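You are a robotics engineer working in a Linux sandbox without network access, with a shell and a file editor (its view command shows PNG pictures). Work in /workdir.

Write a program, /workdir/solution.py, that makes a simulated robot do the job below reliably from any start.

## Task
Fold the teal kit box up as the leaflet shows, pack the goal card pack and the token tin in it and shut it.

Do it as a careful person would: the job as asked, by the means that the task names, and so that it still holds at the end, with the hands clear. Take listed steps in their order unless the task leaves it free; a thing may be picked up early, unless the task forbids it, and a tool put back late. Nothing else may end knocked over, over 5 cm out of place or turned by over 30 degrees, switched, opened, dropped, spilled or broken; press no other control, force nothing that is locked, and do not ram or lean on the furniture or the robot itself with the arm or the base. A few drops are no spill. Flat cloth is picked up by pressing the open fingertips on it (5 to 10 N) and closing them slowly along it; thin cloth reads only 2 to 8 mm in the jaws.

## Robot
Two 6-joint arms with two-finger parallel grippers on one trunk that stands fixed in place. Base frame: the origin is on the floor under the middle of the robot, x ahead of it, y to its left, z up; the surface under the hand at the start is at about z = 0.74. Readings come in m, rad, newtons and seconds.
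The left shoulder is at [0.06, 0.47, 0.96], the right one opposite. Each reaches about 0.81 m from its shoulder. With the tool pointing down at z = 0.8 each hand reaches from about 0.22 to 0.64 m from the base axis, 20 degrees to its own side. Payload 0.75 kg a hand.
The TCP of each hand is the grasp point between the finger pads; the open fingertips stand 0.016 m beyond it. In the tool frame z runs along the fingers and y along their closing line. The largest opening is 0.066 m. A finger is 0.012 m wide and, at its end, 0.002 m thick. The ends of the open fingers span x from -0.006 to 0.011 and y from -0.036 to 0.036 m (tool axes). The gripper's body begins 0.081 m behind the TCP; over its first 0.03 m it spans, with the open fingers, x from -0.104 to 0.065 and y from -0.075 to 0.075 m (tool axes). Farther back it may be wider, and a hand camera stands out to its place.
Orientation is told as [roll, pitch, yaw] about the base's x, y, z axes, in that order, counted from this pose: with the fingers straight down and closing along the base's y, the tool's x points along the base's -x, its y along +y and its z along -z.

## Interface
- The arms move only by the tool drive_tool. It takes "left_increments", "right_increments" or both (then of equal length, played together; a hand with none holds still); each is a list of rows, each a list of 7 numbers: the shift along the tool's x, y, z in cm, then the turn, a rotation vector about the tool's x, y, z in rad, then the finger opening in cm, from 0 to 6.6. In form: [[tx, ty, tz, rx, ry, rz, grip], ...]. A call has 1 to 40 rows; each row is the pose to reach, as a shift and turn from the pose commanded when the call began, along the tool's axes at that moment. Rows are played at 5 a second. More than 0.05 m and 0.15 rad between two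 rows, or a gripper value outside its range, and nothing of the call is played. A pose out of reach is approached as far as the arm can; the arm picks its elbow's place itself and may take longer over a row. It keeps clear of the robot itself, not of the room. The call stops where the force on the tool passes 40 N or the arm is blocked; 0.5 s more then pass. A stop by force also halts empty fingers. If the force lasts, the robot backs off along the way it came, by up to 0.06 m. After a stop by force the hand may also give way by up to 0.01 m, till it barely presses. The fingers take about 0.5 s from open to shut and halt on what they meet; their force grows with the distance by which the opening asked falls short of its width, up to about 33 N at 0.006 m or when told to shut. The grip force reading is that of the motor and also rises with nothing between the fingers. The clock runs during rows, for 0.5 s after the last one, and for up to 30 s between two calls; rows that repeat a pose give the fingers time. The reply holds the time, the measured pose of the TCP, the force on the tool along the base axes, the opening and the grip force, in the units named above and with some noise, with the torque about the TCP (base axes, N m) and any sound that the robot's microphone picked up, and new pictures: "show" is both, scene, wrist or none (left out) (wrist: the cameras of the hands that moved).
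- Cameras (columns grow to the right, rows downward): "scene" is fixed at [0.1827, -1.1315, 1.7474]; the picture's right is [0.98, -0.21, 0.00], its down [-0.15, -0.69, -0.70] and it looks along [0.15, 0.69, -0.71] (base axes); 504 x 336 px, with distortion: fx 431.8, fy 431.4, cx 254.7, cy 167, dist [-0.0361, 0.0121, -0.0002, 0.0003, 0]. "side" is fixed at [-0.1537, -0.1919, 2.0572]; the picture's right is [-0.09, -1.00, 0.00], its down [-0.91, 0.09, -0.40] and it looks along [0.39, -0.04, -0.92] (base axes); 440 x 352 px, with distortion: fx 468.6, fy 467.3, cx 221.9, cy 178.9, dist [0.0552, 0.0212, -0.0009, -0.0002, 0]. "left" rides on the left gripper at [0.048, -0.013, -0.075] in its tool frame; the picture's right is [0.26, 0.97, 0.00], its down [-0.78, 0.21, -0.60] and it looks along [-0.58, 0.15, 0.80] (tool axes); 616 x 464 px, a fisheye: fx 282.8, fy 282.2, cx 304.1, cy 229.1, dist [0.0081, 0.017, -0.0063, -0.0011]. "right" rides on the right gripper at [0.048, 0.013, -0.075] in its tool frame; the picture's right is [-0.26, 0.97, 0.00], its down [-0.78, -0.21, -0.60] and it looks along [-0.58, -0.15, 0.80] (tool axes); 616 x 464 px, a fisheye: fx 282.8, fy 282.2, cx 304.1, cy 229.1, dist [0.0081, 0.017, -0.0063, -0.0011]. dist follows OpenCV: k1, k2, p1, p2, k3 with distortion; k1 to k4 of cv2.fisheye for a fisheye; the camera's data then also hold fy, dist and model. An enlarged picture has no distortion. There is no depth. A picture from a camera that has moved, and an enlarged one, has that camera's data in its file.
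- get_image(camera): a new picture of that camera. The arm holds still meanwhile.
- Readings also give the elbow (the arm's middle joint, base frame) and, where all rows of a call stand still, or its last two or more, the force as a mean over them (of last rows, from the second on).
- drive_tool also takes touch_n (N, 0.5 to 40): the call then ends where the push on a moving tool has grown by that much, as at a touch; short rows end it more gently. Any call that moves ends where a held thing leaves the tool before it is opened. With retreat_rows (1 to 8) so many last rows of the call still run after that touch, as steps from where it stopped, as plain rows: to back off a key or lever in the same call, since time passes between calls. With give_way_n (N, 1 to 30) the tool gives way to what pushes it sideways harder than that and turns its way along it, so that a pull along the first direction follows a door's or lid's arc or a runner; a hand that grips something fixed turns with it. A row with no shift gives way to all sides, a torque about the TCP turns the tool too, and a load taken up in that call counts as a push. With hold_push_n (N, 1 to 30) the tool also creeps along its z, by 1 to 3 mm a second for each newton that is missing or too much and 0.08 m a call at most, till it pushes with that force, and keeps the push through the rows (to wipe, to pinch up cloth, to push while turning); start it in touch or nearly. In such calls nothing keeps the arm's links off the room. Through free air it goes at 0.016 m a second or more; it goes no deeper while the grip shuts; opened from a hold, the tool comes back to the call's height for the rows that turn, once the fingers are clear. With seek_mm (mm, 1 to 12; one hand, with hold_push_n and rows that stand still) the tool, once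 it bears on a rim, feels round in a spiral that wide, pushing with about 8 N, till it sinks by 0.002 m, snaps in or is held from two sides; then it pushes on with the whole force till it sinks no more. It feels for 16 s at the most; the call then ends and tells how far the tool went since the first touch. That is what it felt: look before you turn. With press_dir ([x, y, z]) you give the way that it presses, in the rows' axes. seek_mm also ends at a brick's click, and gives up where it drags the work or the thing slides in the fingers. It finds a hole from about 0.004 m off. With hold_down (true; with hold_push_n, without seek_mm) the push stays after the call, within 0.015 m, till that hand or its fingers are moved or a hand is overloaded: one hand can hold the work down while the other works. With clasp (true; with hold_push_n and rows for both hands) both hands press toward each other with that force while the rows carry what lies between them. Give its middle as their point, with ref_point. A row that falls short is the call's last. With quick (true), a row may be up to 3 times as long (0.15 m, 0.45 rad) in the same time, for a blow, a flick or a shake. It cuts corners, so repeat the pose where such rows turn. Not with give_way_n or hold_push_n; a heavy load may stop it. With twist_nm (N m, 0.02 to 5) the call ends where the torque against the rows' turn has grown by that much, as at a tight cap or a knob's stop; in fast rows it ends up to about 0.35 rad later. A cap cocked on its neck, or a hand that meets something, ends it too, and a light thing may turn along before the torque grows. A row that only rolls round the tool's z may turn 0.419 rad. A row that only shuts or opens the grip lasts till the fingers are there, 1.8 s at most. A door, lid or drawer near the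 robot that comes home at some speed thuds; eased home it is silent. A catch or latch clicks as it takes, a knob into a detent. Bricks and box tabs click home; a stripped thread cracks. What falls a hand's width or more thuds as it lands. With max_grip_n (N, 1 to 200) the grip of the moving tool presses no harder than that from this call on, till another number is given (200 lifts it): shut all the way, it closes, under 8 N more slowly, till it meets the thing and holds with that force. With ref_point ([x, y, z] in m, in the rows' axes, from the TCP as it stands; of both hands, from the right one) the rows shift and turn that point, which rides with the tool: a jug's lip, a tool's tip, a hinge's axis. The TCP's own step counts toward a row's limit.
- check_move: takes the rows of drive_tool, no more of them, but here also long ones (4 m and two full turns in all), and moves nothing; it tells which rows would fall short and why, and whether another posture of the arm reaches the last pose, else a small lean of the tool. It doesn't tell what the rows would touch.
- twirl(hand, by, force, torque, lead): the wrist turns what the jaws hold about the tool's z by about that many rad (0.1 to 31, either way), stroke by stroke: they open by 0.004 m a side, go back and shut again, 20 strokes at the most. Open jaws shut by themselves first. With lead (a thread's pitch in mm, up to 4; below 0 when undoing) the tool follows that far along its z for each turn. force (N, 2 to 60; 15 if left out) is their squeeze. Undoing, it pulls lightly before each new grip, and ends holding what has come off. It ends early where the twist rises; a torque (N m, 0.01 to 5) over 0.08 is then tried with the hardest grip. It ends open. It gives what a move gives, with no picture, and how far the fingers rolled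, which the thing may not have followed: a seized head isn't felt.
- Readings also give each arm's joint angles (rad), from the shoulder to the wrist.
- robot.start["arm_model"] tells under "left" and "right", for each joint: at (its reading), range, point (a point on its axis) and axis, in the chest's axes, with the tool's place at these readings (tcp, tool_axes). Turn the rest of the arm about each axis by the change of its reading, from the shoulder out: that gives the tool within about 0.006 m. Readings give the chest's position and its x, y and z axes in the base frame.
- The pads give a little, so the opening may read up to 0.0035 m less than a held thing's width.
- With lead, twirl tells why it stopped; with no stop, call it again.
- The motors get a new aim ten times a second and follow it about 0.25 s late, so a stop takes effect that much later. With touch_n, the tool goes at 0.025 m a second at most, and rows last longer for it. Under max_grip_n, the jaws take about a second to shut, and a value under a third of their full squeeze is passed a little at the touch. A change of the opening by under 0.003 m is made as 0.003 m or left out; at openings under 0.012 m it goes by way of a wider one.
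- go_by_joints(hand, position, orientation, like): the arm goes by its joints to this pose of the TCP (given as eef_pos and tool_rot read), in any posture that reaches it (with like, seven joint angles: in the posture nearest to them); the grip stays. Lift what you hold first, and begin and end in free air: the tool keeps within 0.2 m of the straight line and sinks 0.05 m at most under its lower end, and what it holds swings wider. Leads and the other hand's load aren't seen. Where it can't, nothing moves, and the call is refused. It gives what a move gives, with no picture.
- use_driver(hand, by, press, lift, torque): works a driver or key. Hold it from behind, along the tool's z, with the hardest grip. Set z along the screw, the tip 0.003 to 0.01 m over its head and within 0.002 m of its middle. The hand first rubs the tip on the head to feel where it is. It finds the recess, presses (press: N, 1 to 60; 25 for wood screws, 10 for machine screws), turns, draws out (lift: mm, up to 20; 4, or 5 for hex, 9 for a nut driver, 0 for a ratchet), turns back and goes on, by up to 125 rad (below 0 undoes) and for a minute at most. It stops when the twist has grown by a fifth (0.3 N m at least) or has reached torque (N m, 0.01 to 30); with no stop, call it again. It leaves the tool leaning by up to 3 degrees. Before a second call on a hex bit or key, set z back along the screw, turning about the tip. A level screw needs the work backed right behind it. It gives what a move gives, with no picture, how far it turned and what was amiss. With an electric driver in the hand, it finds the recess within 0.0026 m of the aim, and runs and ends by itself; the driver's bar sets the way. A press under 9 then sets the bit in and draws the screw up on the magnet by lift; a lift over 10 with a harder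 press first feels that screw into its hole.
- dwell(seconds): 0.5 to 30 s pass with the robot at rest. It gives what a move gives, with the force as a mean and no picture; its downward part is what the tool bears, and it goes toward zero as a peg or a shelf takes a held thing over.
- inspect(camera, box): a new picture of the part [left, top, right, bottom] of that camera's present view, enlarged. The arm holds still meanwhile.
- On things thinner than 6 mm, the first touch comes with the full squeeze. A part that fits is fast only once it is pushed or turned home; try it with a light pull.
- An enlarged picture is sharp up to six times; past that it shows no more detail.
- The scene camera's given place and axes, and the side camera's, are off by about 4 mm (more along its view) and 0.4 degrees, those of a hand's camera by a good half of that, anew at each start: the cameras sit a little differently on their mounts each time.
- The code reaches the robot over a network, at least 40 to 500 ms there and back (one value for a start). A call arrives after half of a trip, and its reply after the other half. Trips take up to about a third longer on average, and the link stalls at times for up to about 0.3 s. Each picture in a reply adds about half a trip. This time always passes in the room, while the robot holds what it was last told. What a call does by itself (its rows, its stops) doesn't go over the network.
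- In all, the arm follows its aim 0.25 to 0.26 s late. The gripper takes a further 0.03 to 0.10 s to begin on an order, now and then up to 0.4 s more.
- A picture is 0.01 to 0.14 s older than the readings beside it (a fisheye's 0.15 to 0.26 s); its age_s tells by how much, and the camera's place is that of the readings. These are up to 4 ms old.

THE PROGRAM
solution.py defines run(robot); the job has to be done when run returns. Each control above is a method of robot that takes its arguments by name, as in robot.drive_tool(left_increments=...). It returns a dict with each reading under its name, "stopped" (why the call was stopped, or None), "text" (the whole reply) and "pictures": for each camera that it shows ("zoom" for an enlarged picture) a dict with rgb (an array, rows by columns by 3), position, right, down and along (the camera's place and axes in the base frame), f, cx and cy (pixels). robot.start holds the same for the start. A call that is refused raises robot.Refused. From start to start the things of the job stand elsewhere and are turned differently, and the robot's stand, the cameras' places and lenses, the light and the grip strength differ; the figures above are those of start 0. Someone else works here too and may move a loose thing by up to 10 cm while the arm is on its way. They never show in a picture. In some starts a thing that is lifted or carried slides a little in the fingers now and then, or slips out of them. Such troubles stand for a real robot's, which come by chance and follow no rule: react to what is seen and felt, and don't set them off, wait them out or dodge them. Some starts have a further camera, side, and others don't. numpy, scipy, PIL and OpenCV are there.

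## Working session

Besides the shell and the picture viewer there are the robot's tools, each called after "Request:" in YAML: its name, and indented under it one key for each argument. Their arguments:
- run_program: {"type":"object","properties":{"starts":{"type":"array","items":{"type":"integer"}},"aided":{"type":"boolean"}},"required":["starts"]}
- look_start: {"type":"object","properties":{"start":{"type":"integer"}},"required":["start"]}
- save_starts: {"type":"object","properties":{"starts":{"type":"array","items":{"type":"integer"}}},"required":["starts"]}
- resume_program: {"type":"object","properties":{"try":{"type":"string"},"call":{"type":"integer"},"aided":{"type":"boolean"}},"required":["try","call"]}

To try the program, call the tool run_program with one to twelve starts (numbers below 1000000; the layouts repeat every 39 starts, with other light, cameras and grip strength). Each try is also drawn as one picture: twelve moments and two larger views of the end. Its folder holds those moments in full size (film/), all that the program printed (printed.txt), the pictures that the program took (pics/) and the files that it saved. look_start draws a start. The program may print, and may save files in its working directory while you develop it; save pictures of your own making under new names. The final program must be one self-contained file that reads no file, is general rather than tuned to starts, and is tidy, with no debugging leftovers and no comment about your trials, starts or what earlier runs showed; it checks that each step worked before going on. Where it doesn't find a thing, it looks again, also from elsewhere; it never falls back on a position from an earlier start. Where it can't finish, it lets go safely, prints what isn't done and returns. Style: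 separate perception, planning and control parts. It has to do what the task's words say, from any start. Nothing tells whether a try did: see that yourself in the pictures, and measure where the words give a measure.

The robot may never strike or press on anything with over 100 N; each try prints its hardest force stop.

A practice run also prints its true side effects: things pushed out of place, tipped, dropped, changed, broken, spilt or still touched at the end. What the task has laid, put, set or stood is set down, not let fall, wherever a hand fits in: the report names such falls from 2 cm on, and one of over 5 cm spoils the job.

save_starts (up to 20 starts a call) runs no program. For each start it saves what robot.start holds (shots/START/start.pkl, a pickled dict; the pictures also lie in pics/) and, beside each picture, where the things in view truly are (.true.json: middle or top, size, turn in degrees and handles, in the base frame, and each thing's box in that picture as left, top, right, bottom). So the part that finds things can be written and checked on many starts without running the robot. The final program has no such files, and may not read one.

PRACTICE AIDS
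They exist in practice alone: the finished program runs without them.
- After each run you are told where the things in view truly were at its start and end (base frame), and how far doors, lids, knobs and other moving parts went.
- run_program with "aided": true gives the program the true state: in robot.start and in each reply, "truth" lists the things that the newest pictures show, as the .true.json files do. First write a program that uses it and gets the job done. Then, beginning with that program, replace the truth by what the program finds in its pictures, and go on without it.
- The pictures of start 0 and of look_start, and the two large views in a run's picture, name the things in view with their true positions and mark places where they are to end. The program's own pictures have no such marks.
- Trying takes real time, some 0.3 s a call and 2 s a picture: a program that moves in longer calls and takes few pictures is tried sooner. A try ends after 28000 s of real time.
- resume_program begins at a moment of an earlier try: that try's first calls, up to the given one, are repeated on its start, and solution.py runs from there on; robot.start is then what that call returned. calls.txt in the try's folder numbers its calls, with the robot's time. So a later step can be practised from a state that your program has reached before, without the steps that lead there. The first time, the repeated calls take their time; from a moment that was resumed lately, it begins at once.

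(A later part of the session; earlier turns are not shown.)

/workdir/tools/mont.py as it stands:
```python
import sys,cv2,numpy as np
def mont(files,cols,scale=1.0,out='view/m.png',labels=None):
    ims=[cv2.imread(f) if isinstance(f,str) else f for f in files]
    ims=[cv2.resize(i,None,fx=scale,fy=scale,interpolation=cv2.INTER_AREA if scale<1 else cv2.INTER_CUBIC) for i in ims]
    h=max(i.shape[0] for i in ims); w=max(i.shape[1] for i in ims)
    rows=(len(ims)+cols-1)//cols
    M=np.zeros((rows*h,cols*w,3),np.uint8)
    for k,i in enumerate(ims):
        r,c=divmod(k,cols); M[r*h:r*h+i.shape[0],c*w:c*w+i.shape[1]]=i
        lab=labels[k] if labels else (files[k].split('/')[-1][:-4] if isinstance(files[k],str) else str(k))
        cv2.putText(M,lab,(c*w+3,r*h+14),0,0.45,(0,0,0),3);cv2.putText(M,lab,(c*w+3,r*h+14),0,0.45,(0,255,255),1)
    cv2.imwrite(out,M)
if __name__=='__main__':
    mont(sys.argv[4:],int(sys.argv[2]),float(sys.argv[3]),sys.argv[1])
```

```bash
cd /workdir && cat src/50_control.py src/60_job.py tools/debug.py tools/lib.py; cat solution.py
```

```text
# ======================================================================================
# Control
# ======================================================================================

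STIFFNESS = 1300 * np.array([43, 265, 227, 10.4, 37, 10.4])    # N mm per rad
SAG = np.array([0, 0.04, 0.032, 0.12, 0.15, 0]) / 1000         # rad per mm of the hand's lever
READING_SIGNS = {LEFT: np.ones(6), RIGHT: vec(-1, 1, 1, -1, 1, -1)}
FRICTION = np.array([0.0017, 0.002, 0.0075, 0.003, 0.003, 0.003])


def point_jacobian(hand, joints, point):
    """How a point of the tool moves with each joint."""
    tcp, axes, pivots, directions = forward(hand, joints)
    return np.cross(directions, tcp + axes @ point - pivots).T


class Arm:
    """Turns true poses into commands that allow for the soft, rubbing joints."""

    def __init__(self, calibration):
        self.hand, self.calibration = calibration.hand, calibration
        self.command = self.joints = self.anchor = self.sliding = None

    def restart(self, tcp, axes):
        self.command = Pose(tcp, axes, OPEN, np.zeros(3), TIP)
        self.joints = self.anchor = inverse(self.hand, tcp, axes)
        self.sliding = np.zeros(6)

    def joints_at(self, pose):
        joints = self.calibration.readings(pose.tcp, pose.axes)
        if (np.abs(joints - JOINT_RANGE.mean(1)) > np.ptp(JOINT_RANGE, axis=1) / 2 - 0.01).any() \
                or length(self.calibration.tool(joints)[0] - pose.tcp) > 1:
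            raise Trouble(f"a pose is out of the {self.hand} arm's reach")
        return joints

    def arch(self, goal):
        """Joint angles on the way to a pose; the shoulder keeps the hand up till it is nearly there."""
        path = np.linspace(self.joints, self.joints_at(goal), 41)
        tcps = np.array([forward(self.hand, joints)[0] for joints in path])
        first, last, shares = tcps[0, 2], tcps[-1, 2], np.linspace(0, 1, len(path))
        heights = first + (last - first) * shares ** 4 if first > last else last + (first - last) * (1 - shares) ** 4
        path[:, 1] -= np.maximum(heights - tcps[:, 2], 0) / length((tcps - SHOULDER[self.hand])[:, :2])
        return path

    def commands(self, path):
        """The poses to command, beginning with the last one, so that the hand goes through the true ones."""
        commands = [self.command]
        for pose in path:
            self.joints = joints = self.joints_at(pose)
            moved = np.abs(joints - self.anchor) > 0.002
            self.sliding = np.where(moved, np.sign(joints - self.anchor), self.sliding)
            self.anchor = np.where(moved, joints, self.anchor)
            lever = -point_jacobian(self.hand, joints, vec(0, 0, -120))[2]
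            friction = FRICTION + vec(0, 2.8e-5 * abs(lever[1]), 0, 0, 0, 0)
            load = pose.force @ point_jacobian(self.hand, joints, pose.point) / STIFFNESS
            tcp, axes = forward(self.hand, joints - SAG * lever + friction * self.sliding + load)[:2]
            commands.append(pose._replace(tcp=tcp, axes=axes, point=np.zeros(3)))
        self.command = commands[-1]
        return commands


def increment(first, pose):
    """A row of drive_tool."""
    row = *((pose.tcp - first.tcp) @ first.axes / 10), *rotation_vector(first.axes.T @ pose.axes), pose.grip / 10
    return [float(value) for value in row[:6]] + [float(np.clip(row[6], 0, OPEN / 10))]


def row_size(first, second):
    """A step's size as a share of the longest row."""
    return max(length(second.tcp - first.tcp) / 48, length(rotation_vector(first.axes.T @ second.axes)) / 0.145)


class Hands(Mover):
    """Plays moves on the robot."""

    def __init__(self, robot, calibrations):
        super().__init__()
        self.robot, self.reply, self.clicks, self.holding = robot, robot.start, 0, None
        self.arms = {hand: Arm(calibrations[hand]) for hand in HANDS}

    def reset(self, hand):
        """Go by joints to where the hand is, so that the robot's command is known."""
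        tcp, axes = tool_pose(self.reply, hand)
        joints, arm = inverse(hand, tcp, axes), self.arms[hand]
        self.reply = self.robot.go_by_joints(
            hand=hand, position=(tcp / 1000).tolist(), like=np.insert(joints * READING_SIGNS[hand], 2, 0).tolist(),
            orientation=Rotation.from_matrix(axes @ TOOL_DOWN).as_euler("xyz").tolist())
        arm.restart(tcp, axes)
        self.pose[hand] = Pose(*arm.calibration.tool(joints), self.width(hand), np.zeros(3), TIP)

    def nudge(self, shifts, **options):
        """Shift hands by (base frame vector, opening), from wherever the robot has them."""
        count = int(max(length(shift) for shift, _ in shifts.values()) / 8) + 3
        rows = {hand + "_increments": [[*(shift @ tool_pose(self.reply, hand)[1] * share / 10).tolist(), 0, 0, 0, grip / 10]
                                       for share in np.linspace(0, 1, count)] for hand, (shift, grip) in shifts.items()}
        self.reply = self.robot.drive_tool(**rows, **options)

    def back_off(self):
        """After a move that went wrong: set down what is held, let go, and get the hands up into free air."""
        self.reply = self.robot.dwell(seconds=0.5)
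        if self.holding and self.width(self.holding) > 40:
            height = tool_pose(self.reply, self.holding)[0][2] - TABLE
            self.nudge({self.holding: (-height * UP, SHUT)}, touch_n=8)
        self.holding = None
        grips = {hand: float(min(self.width(hand) + 12, OPEN)) for hand in HANDS}
        self.nudge({hand: (8 * UP, grips[hand]) for hand in HANDS}, max_grip_n=200)
        for back, up in ((35, 10), (10, 70)):
            low = [hand for hand in HANDS if tool_pose(self.reply, hand)[0][2] < TABLE + 150]
            if low:
                self.nudge({hand: (up * UP - back * tool_pose(self.reply, hand)[1][:, 2], grips[hand]) for hand in low})
        for hand in HANDS:
            self.reset(hand)

    def recalibrated(self):
        for hand, arm in self.arms.items():
            tcp, axes = arm.calibration.tool(arm.joints)
            self.pose[hand] = self.pose[hand]._replace(tcp=tcp, axes=axes)

    def play(self, paths, **options):
        count = max(map(len, paths.values()))
        for hand, path in paths.items():
            path += path[-1:] * (count - len(path))
            for pose in path:
                self.arms[hand].joints_at(pose)
        commands = {hand: self.arms[hand].commands(path) for hand, path in paths.items()}
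        parts = [1 + int(max(row_size(*poses[i:i + 2]) for poses in commands.values())) for i in range(count)]
        commands = {hand: poses[:1] + [self.between(a, b, (k + 1) / n) for a, b, n in zip(poses, poses[1:], parts)
                                       for k in range(n)] for hand, poses in commands.items()}
        self.pose.update({hand: path[-1] for hand, path in paths.items()})
        for first in range(0, sum(parts), 40):
            rows = {hand + "_increments": [increment(poses[first], pose) for pose in poses[first + 1:first + 41]]
                    for hand, poses in commands.items()}
            extra = options if first + 40 >= sum(parts) else {k: v for k, v in options.items() if k != "show"}
            try:
                self.reply = self.robot.drive_tool(**rows, **extra)
            except self.robot.Refused as refusal:
                raise Stopped(str(refusal)) from refusal
            self.clicks += str(self.reply.get("heard")).count("click")
            if self.reply["stopped"]:
                raise Stopped(self.reply["stopped"])

    def travel(self, rest=0, **ways):
        """Go through free air by the joints, staying high on the way; options of drive_tool may come along."""
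        options = {key: ways.pop(key) for key in list(ways) if key not in HANDS}
        goals = {hand: self.goal(self.pose[hand], way) for hand, way in ways.items()}
        arches = {hand: self.arms[hand].arch(goal) for hand, goal in goals.items()}
        sizes = []
        for hand, arch in arches.items():
            poses = [self.arms[hand].calibration.tool(joints) for joints in arch]
            sizes.append([max(length(b - a) / 28, length(rotation_vector(axes_a.T @ axes_b)) / 0.115, 1e-4)
                          for (a, axes_a), (b, axes_b) in zip(poses, poses[1:])])
        covered = np.r_[0, np.cumsum(np.max(sizes, 0))]
        count = int(covered[-1]) + 1
        marks = covered[-1] * np.r_[np.arange(1, count) / count, 1 - 0.3 / count, np.ones(1 + rest)]
        self.play({hand: [Pose(*self.arms[hand].calibration.tool(joints), *goals[hand][2:])
                          for joints in np.transpose([np.interp(marks, covered, joint) for joint in arch.T])]
                   for hand, arch in arches.items()}, **options)

    def approach(self, **ways):
        self.travel(**ways)

    def width(self, hand):
        return 1000 * self.reply[hand + "_width"]

    def tip(self, hand):
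        """Where the hand's working point has got to, in the box frame."""
        tcp, axes = self.arms[hand].calibration.tool(inverse(hand, *tool_pose(self.reply, hand)))
        return self.work.to_own(tcp + axes @ self.pose[hand].point)

    def missing(self, hand):
        """The force that would bring the working point to its aim, in box axes."""
        jacobian = point_jacobian(hand, self.arms[hand].joints, self.pose[hand].point)
        compliance = jacobian / STIFFNESS @ jacobian.T + 0.3 * np.eye(3)
        return np.linalg.solve(compliance, self.work.axes @ (self.aim(hand) - self.tip(hand))) @ self.work.axes


# ======================================================================================
# The job
# ======================================================================================

ATTEMPTS = 4
PACKED_AT = {PACK.name: 27.0, TIN.name: -38.0}


class Job:
    """Keeps what is known of the scene and works through the stages, looking after each."""

    def __init__(self, robot):
        self.calibrations = {hand: Calibration(hand, robot.start) for hand in HANDS}
        self.hands = Hands(robot, self.calibrations)
        self.box, self.room, self.planner = Box((330, -20, 0)), None, None
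        self.things = {thing.name: thing for thing in (PACK, TIN)}
        self.finished = 0

    # ---- looking

    def photograph(self, ways):
        self.hands.work = GROUND
        self.hands.travel(rest=2, show="wrist", **ways)
        return [(hand, self.hands.reply["pictures"][hand]) for hand in ways]

    def views(self, pictures):
        return [View(picture, self.calibrations[hand]) for hand, picture in pictures]

    def survey(self):
        """Find the blank, calibrate the arms on it, and find the room and the things."""
        for hand in HANDS:
            self.hands.reset(hand)
        for _ in range(ATTEMPTS):
            pictures = self.photograph(lookouts(self.box))
            self.box, _ = locate_box(self.views(pictures), Box((340, 0, 0)), 240, 90)
            for shift, angles in SURVEY:
                pictures += self.photograph(lookouts(self.box, shift, angles))
            self.box, agreement = calibrate(pictures, self.calibrations, self.box)
            self.hands.recalibrated()
            if agreement > 0.75:
                break
        else:
            raise Trouble("the flat box isn't seen clearly")
        for hand, calibration in self.calibrations.items():
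            calibration.wood = wood_colour(self.views(pair for pair in pictures if pair[0] == hand), self.box)
        views = self.views(pictures)
        self.room = find_room(views, self.box)
        self.planner = Planner(self.room)
        self.find_things(views)

    def look(self, guess, loose=()):
        """Measure the box again, and the things as far as they are in view."""
        views = self.views(self.photograph(nodding(guess, -9)) + self.photograph(nodding(guess, 9)))
        self.box = track_box(views, guess, loose).box
        for name, thing in self.things.items():
            self.things[name] = find_thing(views, thing, self.box, self.room) or thing

    def find_things(self, views, names=(PACK.name, TIN.name)):
        """Find things, if need be from more and more places."""
        viewpoints = [(-22, 0), (-22, 110), (-9, 220), (12, 60), (12, 170), (-35, 50)]
        for name in names:
            while not (found := find_thing(views, self.things[name], self.box, self.room)):
                if not viewpoints:
                    raise Trouble(f"the {name} isn't found")
                views = views[-2:] + self.views(self.photograph(nodding(self.box, *viewpoints.pop(0))))
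            self.things[name] = found

    # ---- acting

    def attempt(self, action):
        """Run an action; if it goes wrong, get the hands clear. Tells whether it ran through."""
        try:
            action()
            return True
        except Trouble as trouble:
            print(f"Trying again: {trouble}")
            self.hands.back_off()
            return False

    def go_above(self, work, holds):
        self.hands.work = work
        ways = {hand: aside(self.box, hand, work) for hand in HANDS}
        self.hands.travel(rest=2, **{**ways, **{hold.hand: hover(hold) for hold in holds}})

    def loose_things(self):
        return [thing for thing in self.things.values() if not self.packed(thing)]

    def others(self, thing):
        return [other for other in self.things.values() if other.name != thing.name]

    def packed(self, thing):
        u, v = np.abs(self.box.to_own(thing.outline())).max(0)[:2]
        return self.box["inner wall"] > 60 and u < 73 and v < 58

    def slide_box(self, place):
        holds = self.planner.box_holds(self.box, place, self.loose_things())

        def action():
            self.go_above(self.box, holds)
            slide(self.hands, holds, place, PRESS)

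        self.look(self.box.moved(place) if self.attempt(action) else self.box)

    def shift_thing(self, shift):
        """Carry out a planned shift, after a close look at the thing from above."""
        thing, hold = shift.thing, shift.hold

        def action():
            self.go_above(thing, [hold])
            picture = self.hands.robot.get_image(camera=hold.hand)["pictures"][hold.hand]
            seen = find_thing(self.views([(hold.hand, picture)]), thing, self.box, self.room, 30)
            if not seen or length(seen.place[:2] - thing.place[:2]) > 20:
                raise Trouble(f"the {thing.name} has moved")
            turn = 0 if thing.round else wrap(seen.place[2] - thing.place[2], 180)
            self.hands.work = seen = seen.moved((*seen.place[:2], thing.place[2] + turn))
            if hold.grips:
                route = self.planner.route(seen.place, shift.place, self.box, self.others(thing))
                transfer(self.hands, hold, route, shift.base)
            else:
                slide(self.hands, [hold], shift.place, GRIP_FORCE)

        self.attempt(action)
        views = self.views(self.photograph(nodding(self.box, -9)) + self.photograph(nodding(self.box, 9)))
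        self.box = track_box(views, self.box).box
        self.find_things(views, [thing.name])

    def make_room(self, stages):
        """Shift things and the box till the first of the stages can be done."""
        for _ in range(2 * ATTEMPTS):
            things = self.loose_things()
            if self.planner.suits(stages[0], self.box.place, things):
                return
            thing = self.planner.in_the_way(stages, self.box, things)
            shift = thing and self.planner.shift(thing, self.planner.parking(stages, self.box, thing), self.box, self.others(thing))
            if shift and length(shift.place[:2] - thing.place[:2]) > 15:
                self.shift_thing(shift)
            else:
                self.slide_box(self.planner.station(stages, self.box, things))
        raise Trouble(f"there is no room to {stages[0].name}")

    def fold(self, stages):
        stage, more = stages[0], 0
        for _ in range(ATTEMPTS):
            self.make_room(stages)
            self.hands.work = self.box
            ran = self.attempt(lambda: stage.act(self.hands, more))
            self.look(stage.expected(self.box), stage.goals)
            if stage.done(self.box):
                return
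            hinge, (_, aim, _) = next(iter(stage.goals.items()))
            more += ran * np.clip((aim - self.box[hinge]) / 0.7, 0, 20) * (self.box[hinge] > aim / 2)
        raise Trouble(f"could not {stage.name}")

    def pack(self, stages):
        for _ in range(4 * ATTEMPTS):
            if not self.loose_things():
                return
            self.make_room(stages)
            thing = self.loose_things()[0]
            target = vec(*self.box.to_base((PACKED_AT[thing.name], 0, 0))[:2], self.box.place[2])
            scene = target, self.box, self.others(thing)
            shift = self.planner.packing(thing, *scene)
            if not shift or shift.margin < 0:
                shift = self.planner.shift(thing, self.planner.staging(thing, *scene), *scene[1:])
            if not shift:
                break
            self.shift_thing(shift)
        raise Trouble("could not pack the box")

    def work(self):
        if not self.planner:
            self.survey()
        while self.finished < len(STAGES):
            stages = STAGES[self.finished:]
            (self.fold if stages[0].goals else self.pack)(stages)
            self.finished += 1


def run(robot):
    job = Job(robot)
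    try:
        job.work()
        print("The box is folded, packed and shut.")
    except (Trouble, robot.Refused) as trouble:
        print(f"Giving up: {trouble}. Not done: {', '.join(stage.name for stage in STAGES[job.finished:])}.")
exec(open('/workdir/tools/lib.py').read())
import copy,traceback,types
OPT=dict(truth_angles=False,stop=99,verbose=(),resume=None,first=None)
SHORT={'front wall':'fw','wall top':'wt','inner wall':'iw','back wall':'bw','lid':'lid','flap':'flap','far side':'Fs','near side':'Ns','far front ear':'Ffe','near front ear':'Nfe','far back ear':'Fbe','near back ear':'Nbe','far wing':'Fw','near wing':'Nw'}
def tname(h): return 'teal kit box '+h.replace('far','right').replace('near','left').replace('wing','lid wing').replace('flap','lid flap')
I=lambda a: ' '.join('%d'%round(x) for x in a)
class Spy:
    def __init__(s,r): s.r=r; s.start=r.start; s.Refused=r.Refused; s.T={}; s.age={}; s.n=0; s.t=r.start['t']; s.note(r.start)
    def note(s,r):
        s.t=r.get('t',s.t)
        for t in r.get('truth',[]): s.T[t['name']]=t; s.age[t['name']]=s.t
        if r.get('heard'): print('   heard',s.t,str(r['heard'])[:80])
        return r
    def __getattr__(s,k):
        def f(**a): s.n+=1; return s.note(getattr(s.r,k)(**a))
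        return f
    def angle(s,h,fresh=3): n=tname(h); return s.T[n]['now'] if n in s.T and s.t-s.age[n]<fresh else None
    def angles(s,hs,fresh=3): return ' '.join('%s=%s'%(SHORT[h],'?' if s.angle(h,fresh) is None else round(s.angle(h,fresh))) for h in hs)
    def box(s): b=s.T.get('teal kit box'); return '(%s z%d t%d)'%(I(place_of(b)),b['centre'][2]*1000-741,b['tilt']) if b else ''
_photograph,_look,_fold,_slide_box,_shift,_survey,_play,_track,_pack=Job.photograph,Job.look,Job.fold,Job.slide_box,Job.shift_thing,Job.survey,Hands.play,track_box,Job.pack
LOG=[]; PICS=[]
def photograph(s,ways): P=_photograph(s,ways); PICS.extend(P); return P
def track_box(views,guess,loose=(),*a,**k):
    R=JOB.hands.robot; true={h:R.angle(h,6) for h in HINGES}
    LOG.append(dict(t=R.t,pics=PICS[-len(views):],guess=guess.state.copy(),loose=list(loose),true=true,T=copy.deepcopy(R.T),before=JOB.box.state.copy())); del PICS[:-8]
    fit=_track(views,guess,loose,*a,**k); b=fit.box
    bad=['%s=%d/%d'%(SHORT[h],b[h],true[h]) if true[h] is not None else '%s=%d'%(SHORT[h],b[h]) for h in HINGES if h in loose or (true[h] is not None and abs(true[h]-b[h])>6)]
    print('  %.0f see (%s) moved (%s) true%s'%(R.t,I(b.place),I(b.place-guess.place),R.box()),*bad,'n%d'%fit.matched.sum())
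    if OPT['truth_angles']:
        b=b.folded({h:guess[h] if a is None else a for h,a in true.items()}); fit=fit_box(views,b,np.r_[20,20,8,np.full(len(HINGES),.3)],(6,4,3,2))
    return fit
def mark(s,name):
    R=s.hands.robot; st=dict(box=s.box.state.copy(),room=tuple(s.room),things={n:(t.place,t.base) for n,t in s.things.items()},finished=s.finished,
        cal={h:vars(c) for h,c in s.calibrations.items()},arms={h:{k:tuple(v) if k=='command' else v for k,v in vars(a).items() if k!='calibration'} for h,a in s.hands.arms.items()},pose={h:tuple(p) for h,p in s.hands.pose.items()},extra={k:getattr(s,k) for k in getattr(s,'KEEP',())})
    MARKS[round(R.t,2)]=(name,copy.deepcopy(st)); save()
def save(): pickle.dump(MARKS,open('marks.pkl','wb')); pickle.dump((LOG,{h:vars(c) for h,c in JOB.calibrations.items()}),open('looks.pkl','wb'))
def restore(s,st):
    s.box=Box(st['box']); s.room=Room(*st['room']); s.finished=st['finished']; s.planner=Planner(s.room); vars(s).update(st['extra'])
    for n,(p,b) in st['things'].items(): s.things[n]=s.things[n].moved(p,b)
    for h in HANDS: vars(s.calibrations[h]).update(st['cal'][h]); vars(s.hands.arms[h]).update(st['arms'][h]); s.hands.pose[h]=Pose(*st['pose'][h]); a=s.hands.arms[h]; a.command=Pose(*a.command[:2],OPEN,np.zeros(3),TIP)
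class Enough(Exception): pass
def staged(f):
    def g(s,stages):
        mark(s,'%d %s'%(s.finished,stages[0].name))
        if s.finished>=OPT['stop']: raise Enough
        print('%d %s'%(s.finished,stages[0].name)); f(s,stages)
    return g
_act=Stage.act
def act(s,hands,more=0):
    if isinstance(hands,Hands): mark(JOB,'%d act'%JOB.finished); print('  act m%d more %d'%(JOB.planner.margin(s,JOB.box.place,JOB.loose_things()),more)); hands.verbose=list(s.goals)+OPT.get('watch',[]) if JOB.finished in OPT['verbose'] else None
    try: return _act(s,hands,more)
    finally: hands.verbose=None
def play(s,paths,**o):
    v=getattr(s,'verbose',None)
    try: _play(s,paths,**o)
    finally:
        if v:
            R=s.robot; R.get_image(camera=OPT.get('camera',RIGHT)); b=R.T.get('teal kit box')
            print('    %.1f'%R.t,*['%s(%s)e(%s)f(%s)w%d'%(h[0],I(s.aim(h)),I(s.tip(h)-s.aim(h)),I(s.pose[h].force@s.work.axes),s.width(h)) for h in paths],R.angles(v,.1),R.box())
def slide_box(s,place): print('  slide to (%s)'%I(place)); _slide_box(s,place)
def loud(f,key):
    def g(hands,*a,**k):
        hands.verbose=['lid'] if key in OPT['verbose'] and isinstance(hands,Hands) else None
        try: return f(hands,*a,**k)
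        finally: hands.verbose=None
    return g
slide,transfer=loud(slide,'slide'),loud(transfer,'transfer')
def shift_thing(s,x):
    mark(s,'%d shift'%s.finished); print('  %s %s %s p%d (%s)>(%s) m%d'%(x.thing.name,x.hold.hand,'grip' if x.hold.grips else 'press',tilt(x.hold),I(x.thing.place),I(x.place),x.margin)); _shift(s,x)
    t=s.things[x.thing.name]; T=s.hands.robot.T.get(t.name); print('   now (%s) own (%s)'%(I(t.place),I(s.box.to_own(t.origin))),'true (%s) z%d'%(I(place_of(T)),T['centre'][2]*1000-749) if T else '')
def survey(s): _survey(s); print('%.0f room'%s.hands.robot.t,I(s.room),'box',I(s.box.place),s.hands.robot.box(),*['(%s)'%I(t.place) for t in s.things.values()])
Job.photograph,Job.fold,Job.pack,Job.slide_box,Job.shift_thing,Job.survey,Hands.play,Stage.act=photograph,staged(_fold),staged(_pack),slide_box,shift_thing,survey,play,act
def debug(robot,**opt):
    global JOB,MARKS
    OPT.update(opt); sys.stdout=open('out.txt','w',buffering=1); R=Spy(robot); MARKS={}; t0=time.time()
    if R.t>1:
        M=pickle.load(open('/workdir/runs/%s/marks.pkl'%OPT['resume'],'rb')); k=min(M,key=lambda t:abs(t-R.t)); assert abs(k-R.t)<.6,(k,R.t)
        R.start=dict(R.start,pictures=start(0)['pictures']); JOB=Job(R); restore(JOB,M[k][1]); MARKS={t:v for t,v in M.items() if t<=k}
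    else: JOB=Job(R)
    try: (OPT['first'] or Job.work)(JOB); print('DONE')
    except Enough: pass
    except Exception as e: print('EXC',repr(e)[:300],[(f.name,f.lineno) for f in traceback.extract_tb(e.__traceback__)][1:])
    save(); print('t %.0f wall %.0f cpu %.0f calls %d'%(R.t,time.time()-t0,time.process_time(),R.n))
import glob,sys,pickle,json,os,time
for _f in sorted(glob.glob('/workdir/src/[0-8]*.py')): exec(compile(open(_f).read(),_f,'exec'))
np.set_printoptions(precision=1,suppress=True,linewidth=190)
sys.path.insert(0,'/workdir/tools')
from mont import mont
def start(n): return pickle.load(open('/workdir/shots/%d/start.pkl'%n,'rb'))
def truth0(n):
    T={}
    for f in glob.glob('/workdir/shots/%d/pics/*.true.json'%n):
        for t in json.load(open(f))['things']: T[t['name']]=t
    return T
def overlay(view,box,reach=2,base=None):
    im=np.clip(view.rgb[...,::-1],0,255).astype(np.uint8).copy() if base is None else base
    im[view.known<.5]=im[view.known<.5]//2+np.array([40,0,40],np.uint8)
    _,_,px,n=visible_edges(view,box); o,f=find_edges(view,px,n,reach)
    for p,a,b in zip(px,o,f): cv2.circle(im,tuple(np.round(p*8).astype(int).tolist()),8,(0,255,0) if b and abs(a)<1 else (0,255,255) if b else (0,0,255),-1,cv2.LINE_AA,3)
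    return im
LAY=[(640,225),(650,245),(645,225),(670,280),(600,280),(590,285),(705,210),(700,180),(595,290),(595,345),(600,280),(690,220),(730,270),(650,210),(645,340),(650,275),(595,335),(700,220),(700,140),(645,335)]
def room0(n): f,e=LAY[n]; return Room(f,e,f-215,e-480)
def place_of(t): return vec(*np.array(t['centre'][:2])*1000,t['yaw'])
def things0(n): T=truth0(n); return [t.moved(place_of(T[t.name])) for t in(PACK,TIN)]
def looks(run):
    L,C=pickle.load(open(glob.glob('/workdir/runs/%s*/looks.pkl'%run)[0],'rb')); cal={}
    for h in C: cal[h]=Calibration.__new__(Calibration); vars(cal[h]).update(C[h])
    for l in L: l['views']=lambda l=l:[View(p,cal[h]) for h,p in l['pics']]; l['truebox']=Box(l['guess']).folded({h:a for h,a in l['true'].items() if a is not None}).moved(place_of(l['T']['teal kit box']))
    return L
def crop(view,box,im,pad=12,size=420):
    px=view.project(box.outline()); lo=np.clip(px.min(0)-pad,0,None).astype(int); hi=(px.max(0)+pad).astype(int); c=im[lo[1]:hi[1],lo[0]:hi[0]]; k=size/max(c.shape[:2]); c=cv2.resize(c,None,fx=k,fy=k,interpolation=cv2.INTER_CUBIC)
    o=np.zeros((size,size,3),np.uint8); o[:c.shape[0],:c.shape[1]]=c[:size,:size]; return o
exec(open('/workdir/tools/debug.py').read())
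def run(robot): debug(robot, truth_angles=True, verbose=(1,8), stop=9, resume='049_start0')
```

```bash
cd /workdir && cat src/20_camera.py src/22_tracker.py src/24_calib.py src/26_scene.py
```

```text
# ======================================================================================
# Perception
# ======================================================================================

class Calibration:
    """Errors of an arm's joint readings (6), of its camera's mount (3 + 3) and of its foot (3).

    It also keeps the table's colour as that camera sees it.
    """

    SPREAD = np.repeat([0.02, 0.05, 3.0, 0.005, 2.5], 3)

    def __init__(self, hand, start):
        self.hand = hand
        self.errors = np.zeros(len(self.SPREAD))
        self.wood = np.ones(3)
        tcp, axes = tool_pose(start, hand)
        place, camera_axes = self.stated(start["pictures"][hand])
        self.mount = (place - tcp) @ axes, axes.T @ camera_axes

    @staticmethod
    def stated(picture):
        axes = np.array([picture["right"], picture["down"], picture["along"]]).T
        return 1000 * np.array(picture["position"]), Rotation.from_matrix(axes).as_matrix()

    def joints(self, picture):
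        """The joint readings at which a picture was taken."""
        place, camera_axes = self.stated(picture)
        axes = camera_axes @ self.mount[1].T
        return inverse(self.hand, place - axes @ self.mount[0], axes)

    def tool(self, joints):
        """The true TCP and tool axes at given joint readings."""
        tcp, axes, _, _ = forward(self.hand, joints + self.errors[:6])
        return tcp + self.errors[12:], axes

    def readings(self, tcp, axes):
        """The joint readings at which the tool truly has this pose."""
        return inverse(self.hand, tcp - self.errors[12:], axes) - self.errors[:6]

    def camera(self, joints):
        """The camera's true place and axes."""
        tcp, axes = self.tool(joints)
        return tcp + axes @ (self.mount[0] + self.errors[6:9]), axes @ rotation(self.errors[9:12]) @ self.mount[1]


class View:
    """A picture of a hand's fisheye camera with its colour maps."""

    def __init__(self, picture, calibration):
        self.hand, self.wood = calibration.hand, calibration.wood
        self.joints = calibration.joints(picture)
        self.place, self.axes = calibration.camera(self.joints)
        self.focal = vec(picture["f"], picture["fy"])
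        self.centre = vec(picture["cx"], picture["cy"])
        self.distortion = picture["dist"]
        self.rgb = rgb = cv2.GaussianBlur(np.asarray(picture["rgb"], np.float32), (0, 0), 0.7)
        self.contrast = (rgb[..., 1] + rgb[..., 2]) / 2 - rgb[..., 0]
        self.teal = self.contrast / (rgb.mean(-1) + 12)
        self.known = self.unobstructed(calibration)
        self.cover = self.known * np.where(self.teal > 0.25, 1, -2)

    def unobstructed(self, calibration):
        """1 where neither the camera's own open fingers nor other dark robot parts are in the way."""
        light = self.rgb.max(-1)
        dark = (light < 0.55 * np.median(light[:len(light) // 2])) & (self.teal < 0.25)
        blocked = cv2.morphologyEx(dark.astype(np.uint8), cv2.MORPH_OPEN, np.ones((9, 9), np.uint8))
        place, axes = calibration.mount[0] + calibration.errors[6:9], calibration.mount[1]
        for finger in fingers(OPEN):
            ribs = np.linspace(finger[:4], finger[4:] + (finger[4:] - finger[:4]) * 0.3, 12).reshape(-1, 3)
            hull = cv2.convexHull(self.pixels((ribs - place) @ axes).astype(np.int32))
            cv2.fillConvexPoly(blocked, hull, 1)
            cv2.polylines(blocked, [hull], True, 1, 12)
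        return 1 - cv2.dilate(blocked, np.ones((7, 7), np.uint8)).astype(np.float32)

    def pixels(self, points):
        """Pixels of points that are given in the camera's own axes."""
        radius = np.hypot(points[..., 0], points[..., 1]) + 1e-9
        angle = np.arctan2(radius, points[..., 2])
        bent = angle * np.polyval([*self.distortion[::-1], 1], np.minimum(angle, 1.4) ** 2)
        return points[..., :2] * (bent / radius)[..., None] * self.focal + self.centre

    def project(self, points):
        return self.pixels((points - self.place) @ self.axes)

    @staticmethod
    def read(image, pixels, order=1):
        return map_coordinates(image, [pixels[..., 1], pixels[..., 0]], order=order)


Fit = namedtuple("Fit", "box spread matched information")


def hidden(points, own, eye, turns, shifts):
    """Which points another panel hides from the eye."""
    covered = np.zeros(len(points), bool)
    for index, (turn, shift) in enumerate(zip(turns, shifts)):
        a, b = (points - shift) @ turn - MID * UP, (eye - shift) @ turn - MID * UP
        crossing = a + (b - a) * (a[:, 2] / (a[:, 2] - b[2] + 1e-9))[:, None]
        covered |= (a[:, 2] * np.sign(b[2]) < -0.5) & (own != index) & (outside_by(index, crossing) < 1)
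    return covered


def visible_edges(view, box, samples=EDGE_SAMPLES):
    """Where the picture may step from teal to something else: panel, point, pixel, and normal away from the teal.

    That is at the outline of a face that the camera sees, and on both sides of a brown cut edge that it sees.
    """
    turns, shifts = box.frames()
    samples = samples[np.r_[box.state[3:], 90][samples[:, 5].astype(int)] > 35]
    samples, face = np.vstack([samples, samples]), np.repeat([1, -1], len(samples))[:, None]
    index = samples[:, 0].astype(int)
    turn, shift = turns[index], shifts[index]
    points = np.einsum("nij,nj->ni", turn[..., :2], samples[:, 1:3]) + MID * (1 + face) * turn[..., 2] + shift
    along = np.einsum("nij,nj->ni", turn[..., :2], samples[:, 3:5])
    sight = (view.place - points) / length(view.place - points)[:, None]
    cut_seen = (samples[:, 5] < 0) & ((sight * np.cross(along, turn[..., 2])).sum(1) > 0.5)
    pixels = view.project(points)
    tangent = view.project(points + along) - pixels
    normal = face * np.c_[-tangent[:, 1], tangent[:, 0]] / (length(tangent)[:, None] + 1e-9)
    keep = (cut_seen | ((sight * face * turn[..., 2]).sum(1) > 0.12)) & (view.read(view.known, pixels) > 0.99)
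    keep[keep] = ~hidden(points[keep], index[keep], view.place, turns, shifts)
    return index[keep], points[keep], pixels[keep], normal[keep]


def find_edges(view, pixels, normals, reach):
    """Along each normal, the offset of the nearest step from teal to not teal, and whether there is one."""
    steps = np.arange(-reach - 3, reach + 3.01, 0.5)
    line = pixels[:, None] + steps[None, :, None] * normals[:, None]
    teal, contrast, known = (view.read(image, line) for image in (view.teal, view.contrast, view.known))

    def shifted(profile, by):
        return profile[:, 6 + by:profile.shape[1] - 6 + by]

    before, middle, after = (shifted(contrast, k - 1) - shifted(contrast, k + 1) for k in (-1, 0, 1))
    inner, outer = shifted(teal, -4), np.minimum(shifted(teal, 3), shifted(teal, 5))
    edge = (middle >= before) & (middle > after) & (inner > 0.25) & (outer < 0.5 * inner - 0.05)
    edge &= (middle > 0.12 * shifted(contrast, -4)) & (shifted(known, 0) > 0.99)
    offset = steps[6:-6] + 0.25 * (before - after) / np.minimum(before - 2 * middle + after, -1e-6)
    best = np.where(edge, np.abs(offset), 1e9).argmin(1)
    rows = np.arange(len(best))
    return offset[rows, best], edge[rows, best]


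def fit_box(views, box, spread, reaches, camera_spread=(0.7, 0.003)):
    """Fit the box's state, and small errors of each view's place, to the teal outlines."""
    count = len(box.state)
    prior = np.r_[spread, np.tile(np.repeat(camera_spread, 3), len(views))] ** -2.0
    change, start = np.zeros(len(prior)), box.state
    for reach in reaches:
        turns, _ = box.frames()
        hinge_axes = np.array([turn @ vec(p.outward[1], -p.outward[0], 0)
                               for turn, p in zip(turns[1:], list(PANELS.values())[1:])])
        pivots = box.points(np.array([(i + 1, *PANELS[name].hinge) for i, name in enumerate(HINGES)]))
        rows, offsets, panels = [], [], []
        for k, view in enumerate(views):
            index, points, pixels, normals = visible_edges(view, box)
            offset, found = find_edges(view, pixels, normals, reach)
            index, points, pixels, normals = index[found], points[found], pixels[found], normals[found]
            slope = np.stack([((view.project(points + e) - pixels) * normals).sum(1) for e in np.eye(3)], 1)
            row = np.zeros((len(points), len(prior)))
            row[:, :2] = slope[:, :2]
            row[:, 2] = (np.cross(UP, points - box.origin) * slope).sum(1) * DEG
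            swing = np.cross(hinge_axes, points[:, None] - pivots)
            row[:, 3:count] = (swing * slope[:, None]).sum(2) * CARRIES[index] * DEG
            row[:, count + 6 * k:count + 6 * k + 6] = -np.c_[slope, np.cross(points - view.place, slope)]
            rows.append(row)
            offsets.append(offset[found])
            panels.append(index)
        rows, offsets, panels = np.vstack(rows), np.concatenate(offsets), np.concatenate(panels)
        step, scale = np.zeros(len(prior)), max(0.5, reach / 3)
        for _ in range(6):
            miss = offsets - rows @ step
            weight = 1 / (1 + (miss / scale) ** 2) ** 2 / (2 * scale) ** 2
            information = rows.T @ (rows * weight[:, None])
            step = np.linalg.solve(information + np.diag(prior), rows.T @ (weight * offsets) - prior * change)
        change += step
        box = Box(start + change[:count])
        for view, (shift, turn) in zip(views, step[count:].reshape(-1, 2, 3)):
            view.place, view.axes = view.place + shift, rotation(turn) @ view.axes
    matched = np.bincount(panels[np.abs(offsets - rows @ step) < 1], minlength=len(NAMES))
    spread = np.sqrt(np.diag(np.linalg.inv(information + np.diag(prior))))[:count]
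    return Fit(box, spread, matched, information[count:, count:])


def locate_box(views, box, span, swing, stages=3):
    """Coarse search for the place at which the box covers the most teal and the least table."""
    points = box.to_own(box.points()).astype(np.float32)
    step, turn_step = 18.0, 7.0
    for stage in range(stages):
        grid = np.arange(-(span // step), span // step + 1) * step
        shifts = np.array([(x, y, 0) for x in grid for y in grid], np.float32)
        chosen = points[::3] if stage == 0 else points
        best = []
        for turn in np.arange(-(swing // turn_step), swing // turn_step + 1) * turn_step:
            cloud = chosen @ about(2, box.state[2] + turn).T + box.origin + shifts[:, None]
            score = sum(view.read(view.cover, view.project(cloud), 0).sum(1) for view in views)
            best.append((score.max(), *shifts[score.argmax(), :2], turn))
        score, *move = max(best)
        box = box.moved(box.place + move)
        span, swing, step, turn_step = 1.5 * step, 1.5 * turn_step, step / 2.5, turn_step / 2.5
    return box, score / len(points)


def scan_hinge(views, box, hinge, angles):
    """The angle of one hinge at which the panels beyond it agree best with the pictures."""
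    moving = CARRIES[:, HINGES.index(hinge)]
    edges = EDGE_SAMPLES[moving[EDGE_SAMPLES[:, 0].astype(int)]]
    faces = FACE_SAMPLES[moving[FACE_SAMPLES[:, 0].astype(int)]]
    scores = np.zeros(len(angles))
    for i, angle in enumerate(angles):
        trial = box.folded({hinge: angle})
        inside, normal = trial.points(faces), trial.frames()[0][faces[:, 0].astype(int), :, 2]
        for view in views:
            facing = np.abs(((view.place - inside) * normal).sum(1)) / length(view.place - inside)
            _, _, pixels, normals = visible_edges(view, trial, edges)
            offset, found = find_edges(view, pixels, normals, 2.5)
            scores[i] += (found / (1 + (offset / 2) ** 2)).sum()
            scores[i] += np.minimum(view.read(view.cover, view.project(inside[facing > 0.25]), 0), 0).sum() / 2
    return box.folded({hinge: angles[scores.argmax()]})


def track_box(views, guess, loose=()):
    """Fit the box near a guess; the loose hinges may have any angle."""
    box, _ = locate_box(views, guess, 36, 14)
    spread = np.r_[20, 20, 8, np.full(len(HINGES), 4.0)]
    box = fit_box(views, box, spread, (8, 5, 3)).box
    for hinge in loose:
        box = scan_hinge(views, box, hinge, np.arange(0, 141, 4))
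    return fit_box(views, box, spread, (4, 3, 2, 2))


def sight_blank(view, blank, search):
    """Where a camera is in the frame of the flat blank, with a weight for that pose; None if unclear."""
    if search:
        blank, _ = locate_box([view], blank, 60, 14)
    reaches = (16, 10, 6, 4, 2, 2) if search else (8, 5, 3, 2, 2)
    fit = fit_box([view], blank, np.full(len(blank.state), 1e-3), reaches, (30, 0.1))
    if fit.matched.sum() < 70:
        return None
    lever = np.cross(np.eye(3), 110 * view.axes[:, 2]).T
    wobble = np.block([[0.5 * np.eye(3), 0.002 * lever], [np.zeros((3, 3)), 0.002 * np.eye(3)]])
    noise = 0.4 * np.linalg.inv(fit.information + 1e-6 * np.eye(6)) + wobble @ wobble.T
    return blank.to_own(view.place), blank.axes.T @ view.axes, np.linalg.inv(np.linalg.cholesky(noise))


def calibrate(pictures, calibrations, blank):
    """Fit both arms' calibrations and the place of the flat blank to pictures of it.

    Returns the blank and the share of the pictures that agree with the result.
    """
    spread = np.tile(Calibration.SPREAD, 2)

    def misfits(values, sightings):
        box, rows = Box(values[:3]), []
        calibrations[LEFT].errors, calibrations[RIGHT].errors = values[3:].reshape(2, -1)
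        for view, (place, axes, weight) in sightings:
            model_place, model_axes = calibrations[view.hand].camera(view.joints)
            rows.append(weight @ np.r_[box.to_base(place) - model_place,
                                       rotation_vector(box.axes @ axes @ model_axes.T)])
        return np.r_[np.ravel(rows), values[3:] / spread]

    values = np.r_[blank.place, calibrations[LEFT].errors, calibrations[RIGHT].errors]
    for search in (True, False):
        views = [View(picture, calibrations[hand]) for hand, picture in pictures]
        sightings = [(view, seen) for view in views if (seen := sight_blank(view, blank, search))]
        for loss, scale in (("soft_l1", 3), ("cauchy", 4)):
            values = least_squares(misfits, values, x_scale=np.r_[5, 5, 1, spread], loss=loss, f_scale=scale,
                                   args=(sightings,), max_nfev=25).x
        blank = Box(values[:3])
        sizes = length(misfits(values, sightings)[:6 * len(sightings)].reshape(-1, 6))
    return blank, (sizes < 7).sum() / len(pictures)


def plane(xs, ys, height=0.0):
    x, y = np.meshgrid(xs, ys, indexing="ij")
    return np.dstack([x, y, np.full(x.shape, TABLE + height)])


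def colours(view, points):
    """The colours at points in the base frame; NaN where the camera doesn't see them."""
    pixels = view.project(points)
    rgb = np.stack([view.read(view.rgb[..., k], pixels) for k in range(3)], -1) + 1
    return np.where(view.read(view.known, pixels)[..., None] > 0.99, rgb, np.nan)


def wood_colour(views, blank):
    """The table's colour round the blank."""
    points = plane(*[np.arange(-150, 151, 6) + c for c in blank.place[:2]])
    rgb = np.vstack([colours(view, points).reshape(-1, 3) for view in views])
    return np.median(rgb[rgb[:, 0] > rgb[:, 1]], 0)


def find_room(views, blank):
    """Find where the wooden top gives way to the pale wall and to the leaflet."""
    xs, ys = np.arange(220, 820, 3.0), np.arange(-500, 460, 3.0)
    votes = 0
    for view in views:
        rgb = colours(view, plane(xs, ys)) / view.wood
        teal = rgb[..., 1] > 1.6 * rgb[..., 0]
        votes = votes + np.where(np.isnan(rgb[..., 0]) | teal, 0, np.where(rgb[..., 2] > 1.25 * rgb[..., 0], -1, 1))
    wood = np.sign(votes) + 0.05

    def border(steps, profile):
        return steps[np.cumsum(profile).argmax()] + 1.5 * np.sign(steps[1] - steps[0])

    def band(steps, low, high):
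        return (steps > low) & (steps < high)

    middle = blank.place[1]
    far = border(xs, wood[:, band(ys, middle - 10, middle + 120)].mean(1))
    left, right = ys > middle, ys < middle + 50
    end = border(ys[left], wood[band(xs, far - 70, far - 15)].mean(0)[left])
    edge = border(ys[right][::-1], wood[band(xs, far - 190, far - 90)].mean(0)[right][::-1])
    foot = border(xs, wood[:, band(ys, edge - 110, edge - 15)].mean(1))
    return Room(far, end, foot, edge)


def thing_colour(view, thing):
    """How much each pixel looks like the tin's yellow top or the orange pack, from 0 to 1."""
    red, green, blue = np.moveaxis((view.rgb + 1) / view.wood, -1, 0)
    if thing.round:
        like = np.minimum((0.86 - blue / green) / 0.16, (green / red - 0.9) / 0.08)
        like = np.minimum(like, (1.6 - green / red) / 0.15)
    else:
        like = (0.9 - green / red) / 0.16
    like = np.clip(np.minimum(like, (view.rgb[..., 0] - 35) / 20), 0, 1).astype(np.float32)
    return cv2.morphologyEx(like, cv2.MORPH_CLOSE, np.ones((7, 7), np.uint8))


def spot_thing(views, maps, thing, xs, ys):
    """The place in a region at which the pictures show the most of the thing's colour."""
    points = plane(xs, ys, thing.base + THING_HEIGHT)
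    pixels = [view.project(points) for view in views]
    seen = sum(view.read(view.known, p) for view, p in zip(views, pixels))
    colour = sum(view.read(view.known * like, p) for view, like, p in zip(views, maps, pixels))
    share = cv2.GaussianBlur(colour, (0, 0), 4) / (cv2.GaussianBlur(seen, (0, 0), 4) + 0.25)
    return points.reshape(-1, 3)[share.argmax(), :2]


def rim_agreement(view, like, thing, places, width, box):
    """For each place, the sum of the colour steps across the thing's outline, and the weight of what is in view."""
    inner, outer = (thing.rim(inset + 3 * thing.round) for inset in (width, -width))
    facing = outer - inner if thing.round else np.sign(inner) * (np.abs(inner / (*(thing.half - width), np.inf)) > 0.999)
    inner, outer, facing = (points @ about(2, -places[:, 2]) for points in (inner, outer, facing))
    shift = np.c_[places[:, :2], np.full(len(places), TABLE)][:, None]
    if not thing.round:
        shift = shift - THING_HEIGHT * UP * (((view.place - inner - shift) * facing).sum(-1, keepdims=True) > 0)
    inner, outer = inner + shift, outer + shift
    middle = inner[len(inner) // 2]
    clear = ~hidden(middle, -1, view.place, *box.frames())
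    inner, outer = view.project(inner), view.project(outer)
    weight = view.read(view.known, inner) * view.read(view.known, outer) * clear
    return (weight * (view.read(like, inner) - view.read(like, outer))).sum(1), weight.sum(1)


def find_thing(views, thing, box, room, near=None):
    """Find a thing on the table or in the box, or only near its last place; None if it isn't clearly seen."""
    maps = [thing_colour(view, thing) for view in views]
    if near:
        xs, ys = (np.arange(-near, near + 1, 3.0) + c for c in thing.place[:2])
    else:
        xs, ys = np.arange(170, room.far, 3.0), np.arange(-560, room.end, 3.0)
    place = vec(*spot_thing(views, maps, thing, xs, ys), 0)
    on_box = thing.moved(place, 0).distance(box.points()).min() < -1
    thing = thing.moved(place, CARD * on_box)
    for step, reach, turn, count, width in ((6, 6, 15, 6, 6), (2, 3, 4, 3, 4), (0.7, 3, 1.3, 3, 3)):
        shifts = np.arange(-reach, reach + 1) * step
        turns = [0] if thing.round else np.arange(-count, count + 1) * turn
        places = place + np.array(list(product(shifts, shifts, turns)))
        steps, weights = np.sum([rim_agreement(view, like, thing, places, width, box)
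                                 for view, like in zip(views, maps)], 0)
        best = (steps - 0.4 * weights).argmax()
        place = places[best]
    return thing.moved(place) if steps[best] > 0.55 * weights[best] and weights[best] > 28 else None
```

```bash
cd /workdir && ls runs | tail -12; ls runs/054*; cat runs/054*/out.txt | head -40; sed -n 26,70p runs/054*/calls.txt | cut -c1-260
```

```text
047_start18
047_start2
047_start5
047_start6
047_start9
048_start0
049_start0
050_start0
051_start0
052_start0
053_start0
054_start0
calls.txt
film
film.png
looks.pkl
marks.pkl
out.txt
pics
printed.txt
solution.py
1 raise the far side
  slide to (320 38 -24)
  120 see (343 31 -9) moved (23 -7 15) true(347 32 -9 z1 t0) n888
  slide to (320 38 -24)
  144 see (340 33 -11) moved (20 -5 13) true(344 34 -11 z1 t0) n886
  slide to (320 38 -24)
Trying again: stopped in row 3 (right hand): the force on the tool passed its limit at 40 N (the readings are from after the stop); the commanded pose is now the measured one
  173 see (341 38 -14) moved (1 5 -3) true(345 39 -14 z1 t0) n866
  slide to (320 38 -24)
  196 see (331 35 -17) moved (11 -3 7) true(335 36 -17 z1 t0) n887
  act m11 more 0
    200.8 l(0 140 110)e(1 -1 2)f(0 0 0)w0 r(143 -94 110)e(19 -7 11)f(0 0 0)w66 Fs=0 (335 36 -17 z1 t0)
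    204.4 l(0 154 7)e(-1 0 -1)f(0 0 -2)w0 Fs=0 (337 40 -17 z26 t12)
    207.9 r(122 -58 8)e(18 -5 11)f(0 0 0)w66 Fs=0 (337 41 -17 z28 t13)
    210.8 l(0 140 75)e(0 -1 1)f(0 0 0)w0 Fs=0 (336 37 -17 z1 t0)
    215.1 l(-30 10 2)e(-1 0 0)f(0 0 -15)w65 Fs=0 (337 36 -17 z0 t0)
    216.3 r(115 -58 8)e(12 -1 15)f(-1 0 3)w66 l(-30 10 2)e(-1 0 0)f(1 0 -15)w65 Fs=0 (337 36 -17 z0 t0)
    217.6 r(112 -58 16)e(-1 -1 8)f(-3 3 -3)w66 l(-30 10 2)e(-1 0 0)f(1 -1 -15)w65 Fs=0 (337 36 -17 z0 t0)
    218.8 r(108 -58 22)e(-3 0 8)f(-3 3 -3)w66 l(-30 10 2)e(-1 0 0)f(2 -2 -15)w65 Fs=0 (337 36 -17 z0 t0)
    220.1 r(102 -58 27)e(-7 -1 8)f(-4 3 -4)w66 l(-30 10 2)e(-1 0 0)f(2 -2 -15)w65 Fs=0 (337 36 -17 z0 t0)
    221.3 r(95 -58 31)e(-8 -2 7)f(-4 3 -4)w66 l(-30 10 2)e(-1 0 0)f(2 -2 -15)w65 Fs=0 (337 36 -17 z0 t0)
    222.6 r(87 -58 33)e(-10 -3 6)f(-4 4 -6)w66 l(-30 10 2)e(-1 0 0)f(2 -2 -15)w65 Fs=0 (337 36 -17 z0 t0)
    223.9 r(80 -58 32)e(-8 -6 4)f(-4 4 -7)w66 l(-30 10 2)e(-1 0 0)f(2 -2 -15)w66 Fs=0 (337 36 -17 z0 t0)
    225.1 r(72 -58 30)e(-7 -7 2)f(-4 4 -8)w66 l(-30 10 2)e(-1 0 0)f(2 -2 -15)w66 Fs=0 (337 36 -17 z0 t0)
    226.4 r(65 -58 27)e(-1 -8 2)f(-3 5 -10)w66 l(-30 10 2)e(0 0 0)f(1 -2 -15)w66 Fs=0 (337 36 -17 z0 t0)
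    227.6 r(60 -58 21)e(4 -11 -1)f(-2 5 -11)w66 l(-30 10 2)e(0 0 0)f(1 -2 -15)w66 Fs=0 (337 36 -17 z0 t0)
    228.5 r(60 -58 21)e(2 -11 -3)f(-2 5 -11)w66 l(-30 10 2)e(0 0 0)f(1 -3 -15)w66 Fs=0 (337 36 -17 z0 t0)
    230.9 r(98 -58 29)e(19 -6 12)f(0 0 0)w66 l(-30 10 2)e(-1 0 0)f(0 0 -15)w65 Fs=0 (337 36 -17 z0 t0)
    233.6 l(-30 10 92)e(-1 -1 0)f(0 0 0)w66 r(125 -58 110)e(21 -6 14)f(0 0 0)w66 Fs=0 (336 37 -17 z1 t0)
  240 see (333 35 -17) moved (1 0 0) true(336 37 -17 z1 t0) Fs=0/0 n886
  act m9 more 0
    245.3 l(0 140 110)e(0 0 -1)f(0 0 0)w0 r(143 -94 110)e(19 -6 10)f(0 0 0)w66 Fs=0 (336 37 -17 z1 t0)
    249.0 l(0 154 7)e(-1 0 -1)f(0 0 -2)w0 Fs=0 (338 40 -16 z26 t12)
    252.4 r(122 -58 8)e(18 -4 11)f(0 0 0)w66 Fs=0 (338 41 -16 z30 t14)
    255.1 l(0 140 75)e(0 -1 0)f(0 0 0)w0 Fs=0 (337 36 -17 z1 t0)
    259.3 l(-30 10 2)e(0 0 0)f(0 0 -15)w65 Fs=0 (337 36 -17 z0 t0)
    260.6 r(115 -58 8)e(11 -1 15)f(-1 0 3)w66 l(-30 10 2)e(0 0 0)f(1 0 -15)w65 Fs=0 (337 36 -17 z0 t0)
    261.8 r(112 -58 16)e(-1 0 9)f(-3 3 -3)w66 l(-30 10 2)e(0 0 0)f(1 -1 -15)w65 Fs=0 (337 36 -17 z0 t0)
    263.1 r(108 -58 22)e(-3 -1 9)f(-3 3 -3)w66 l(-30 10 2)e(0 0 0)f(2 -2 -15)w65 Fs=0 (337 36 -17 z0 t0)
    264.4 r(102 -58 27)e(-7 0 7)f(-3 3 -4)w66 l(-30 10 2)e(0 0 0)f(2 -2 -15)w66 Fs=0 (337 36 -17 z0 t0)
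26 94.0 s drive_tool
27 102.9 s drive_tool
28 106.5 s drive_tool
29 108.2 s drive_tool
30 109.0 s drive_tool
31 109.8 s drive_tool
32 110.5 s drive_tool
33 113.7 s drive_tool
34 118.7 s drive_tool
35 120.5 s drive_tool
36 125.8 s drive_tool
37 129.6 s drive_tool
38 131.4 s drive_tool
39 132.6 s drive_tool
40 133.5 s drive_tool
41 134.3 s drive_tool
42 137.5 s drive_tool
43 142.5 s drive_tool
44 144.3 s drive_tool
45 150.0 s drive_tool
46 153.6 s drive_tool
47 155.3 s drive_tool
48 156.7 s drive_tool
49 157.7 s dwell
50 159.3 s drive_tool
51 161.4 s drive_tool
52 164.4 s drive_tool
53 165.2 s go_by_joints
54 166.0 s go_by_joints
55 170.8 s drive_tool
56 172.6 s drive_tool
57 178.1 s drive_tool
58 181.7 s drive_tool
59 183.5 s drive_tool
60 184.2 s drive_tool
61 185.0 s drive_tool
62 185.9 s drive_tool
63 189.0 s drive_tool
64 194.0 s drive_tool
65 195.9 s drive_tool
66 200.8 s drive_tool
67 200.8 s get_image
68 204.4 s drive_tool
69 204.5 s get_image
70 207.9 s drive_tool
```

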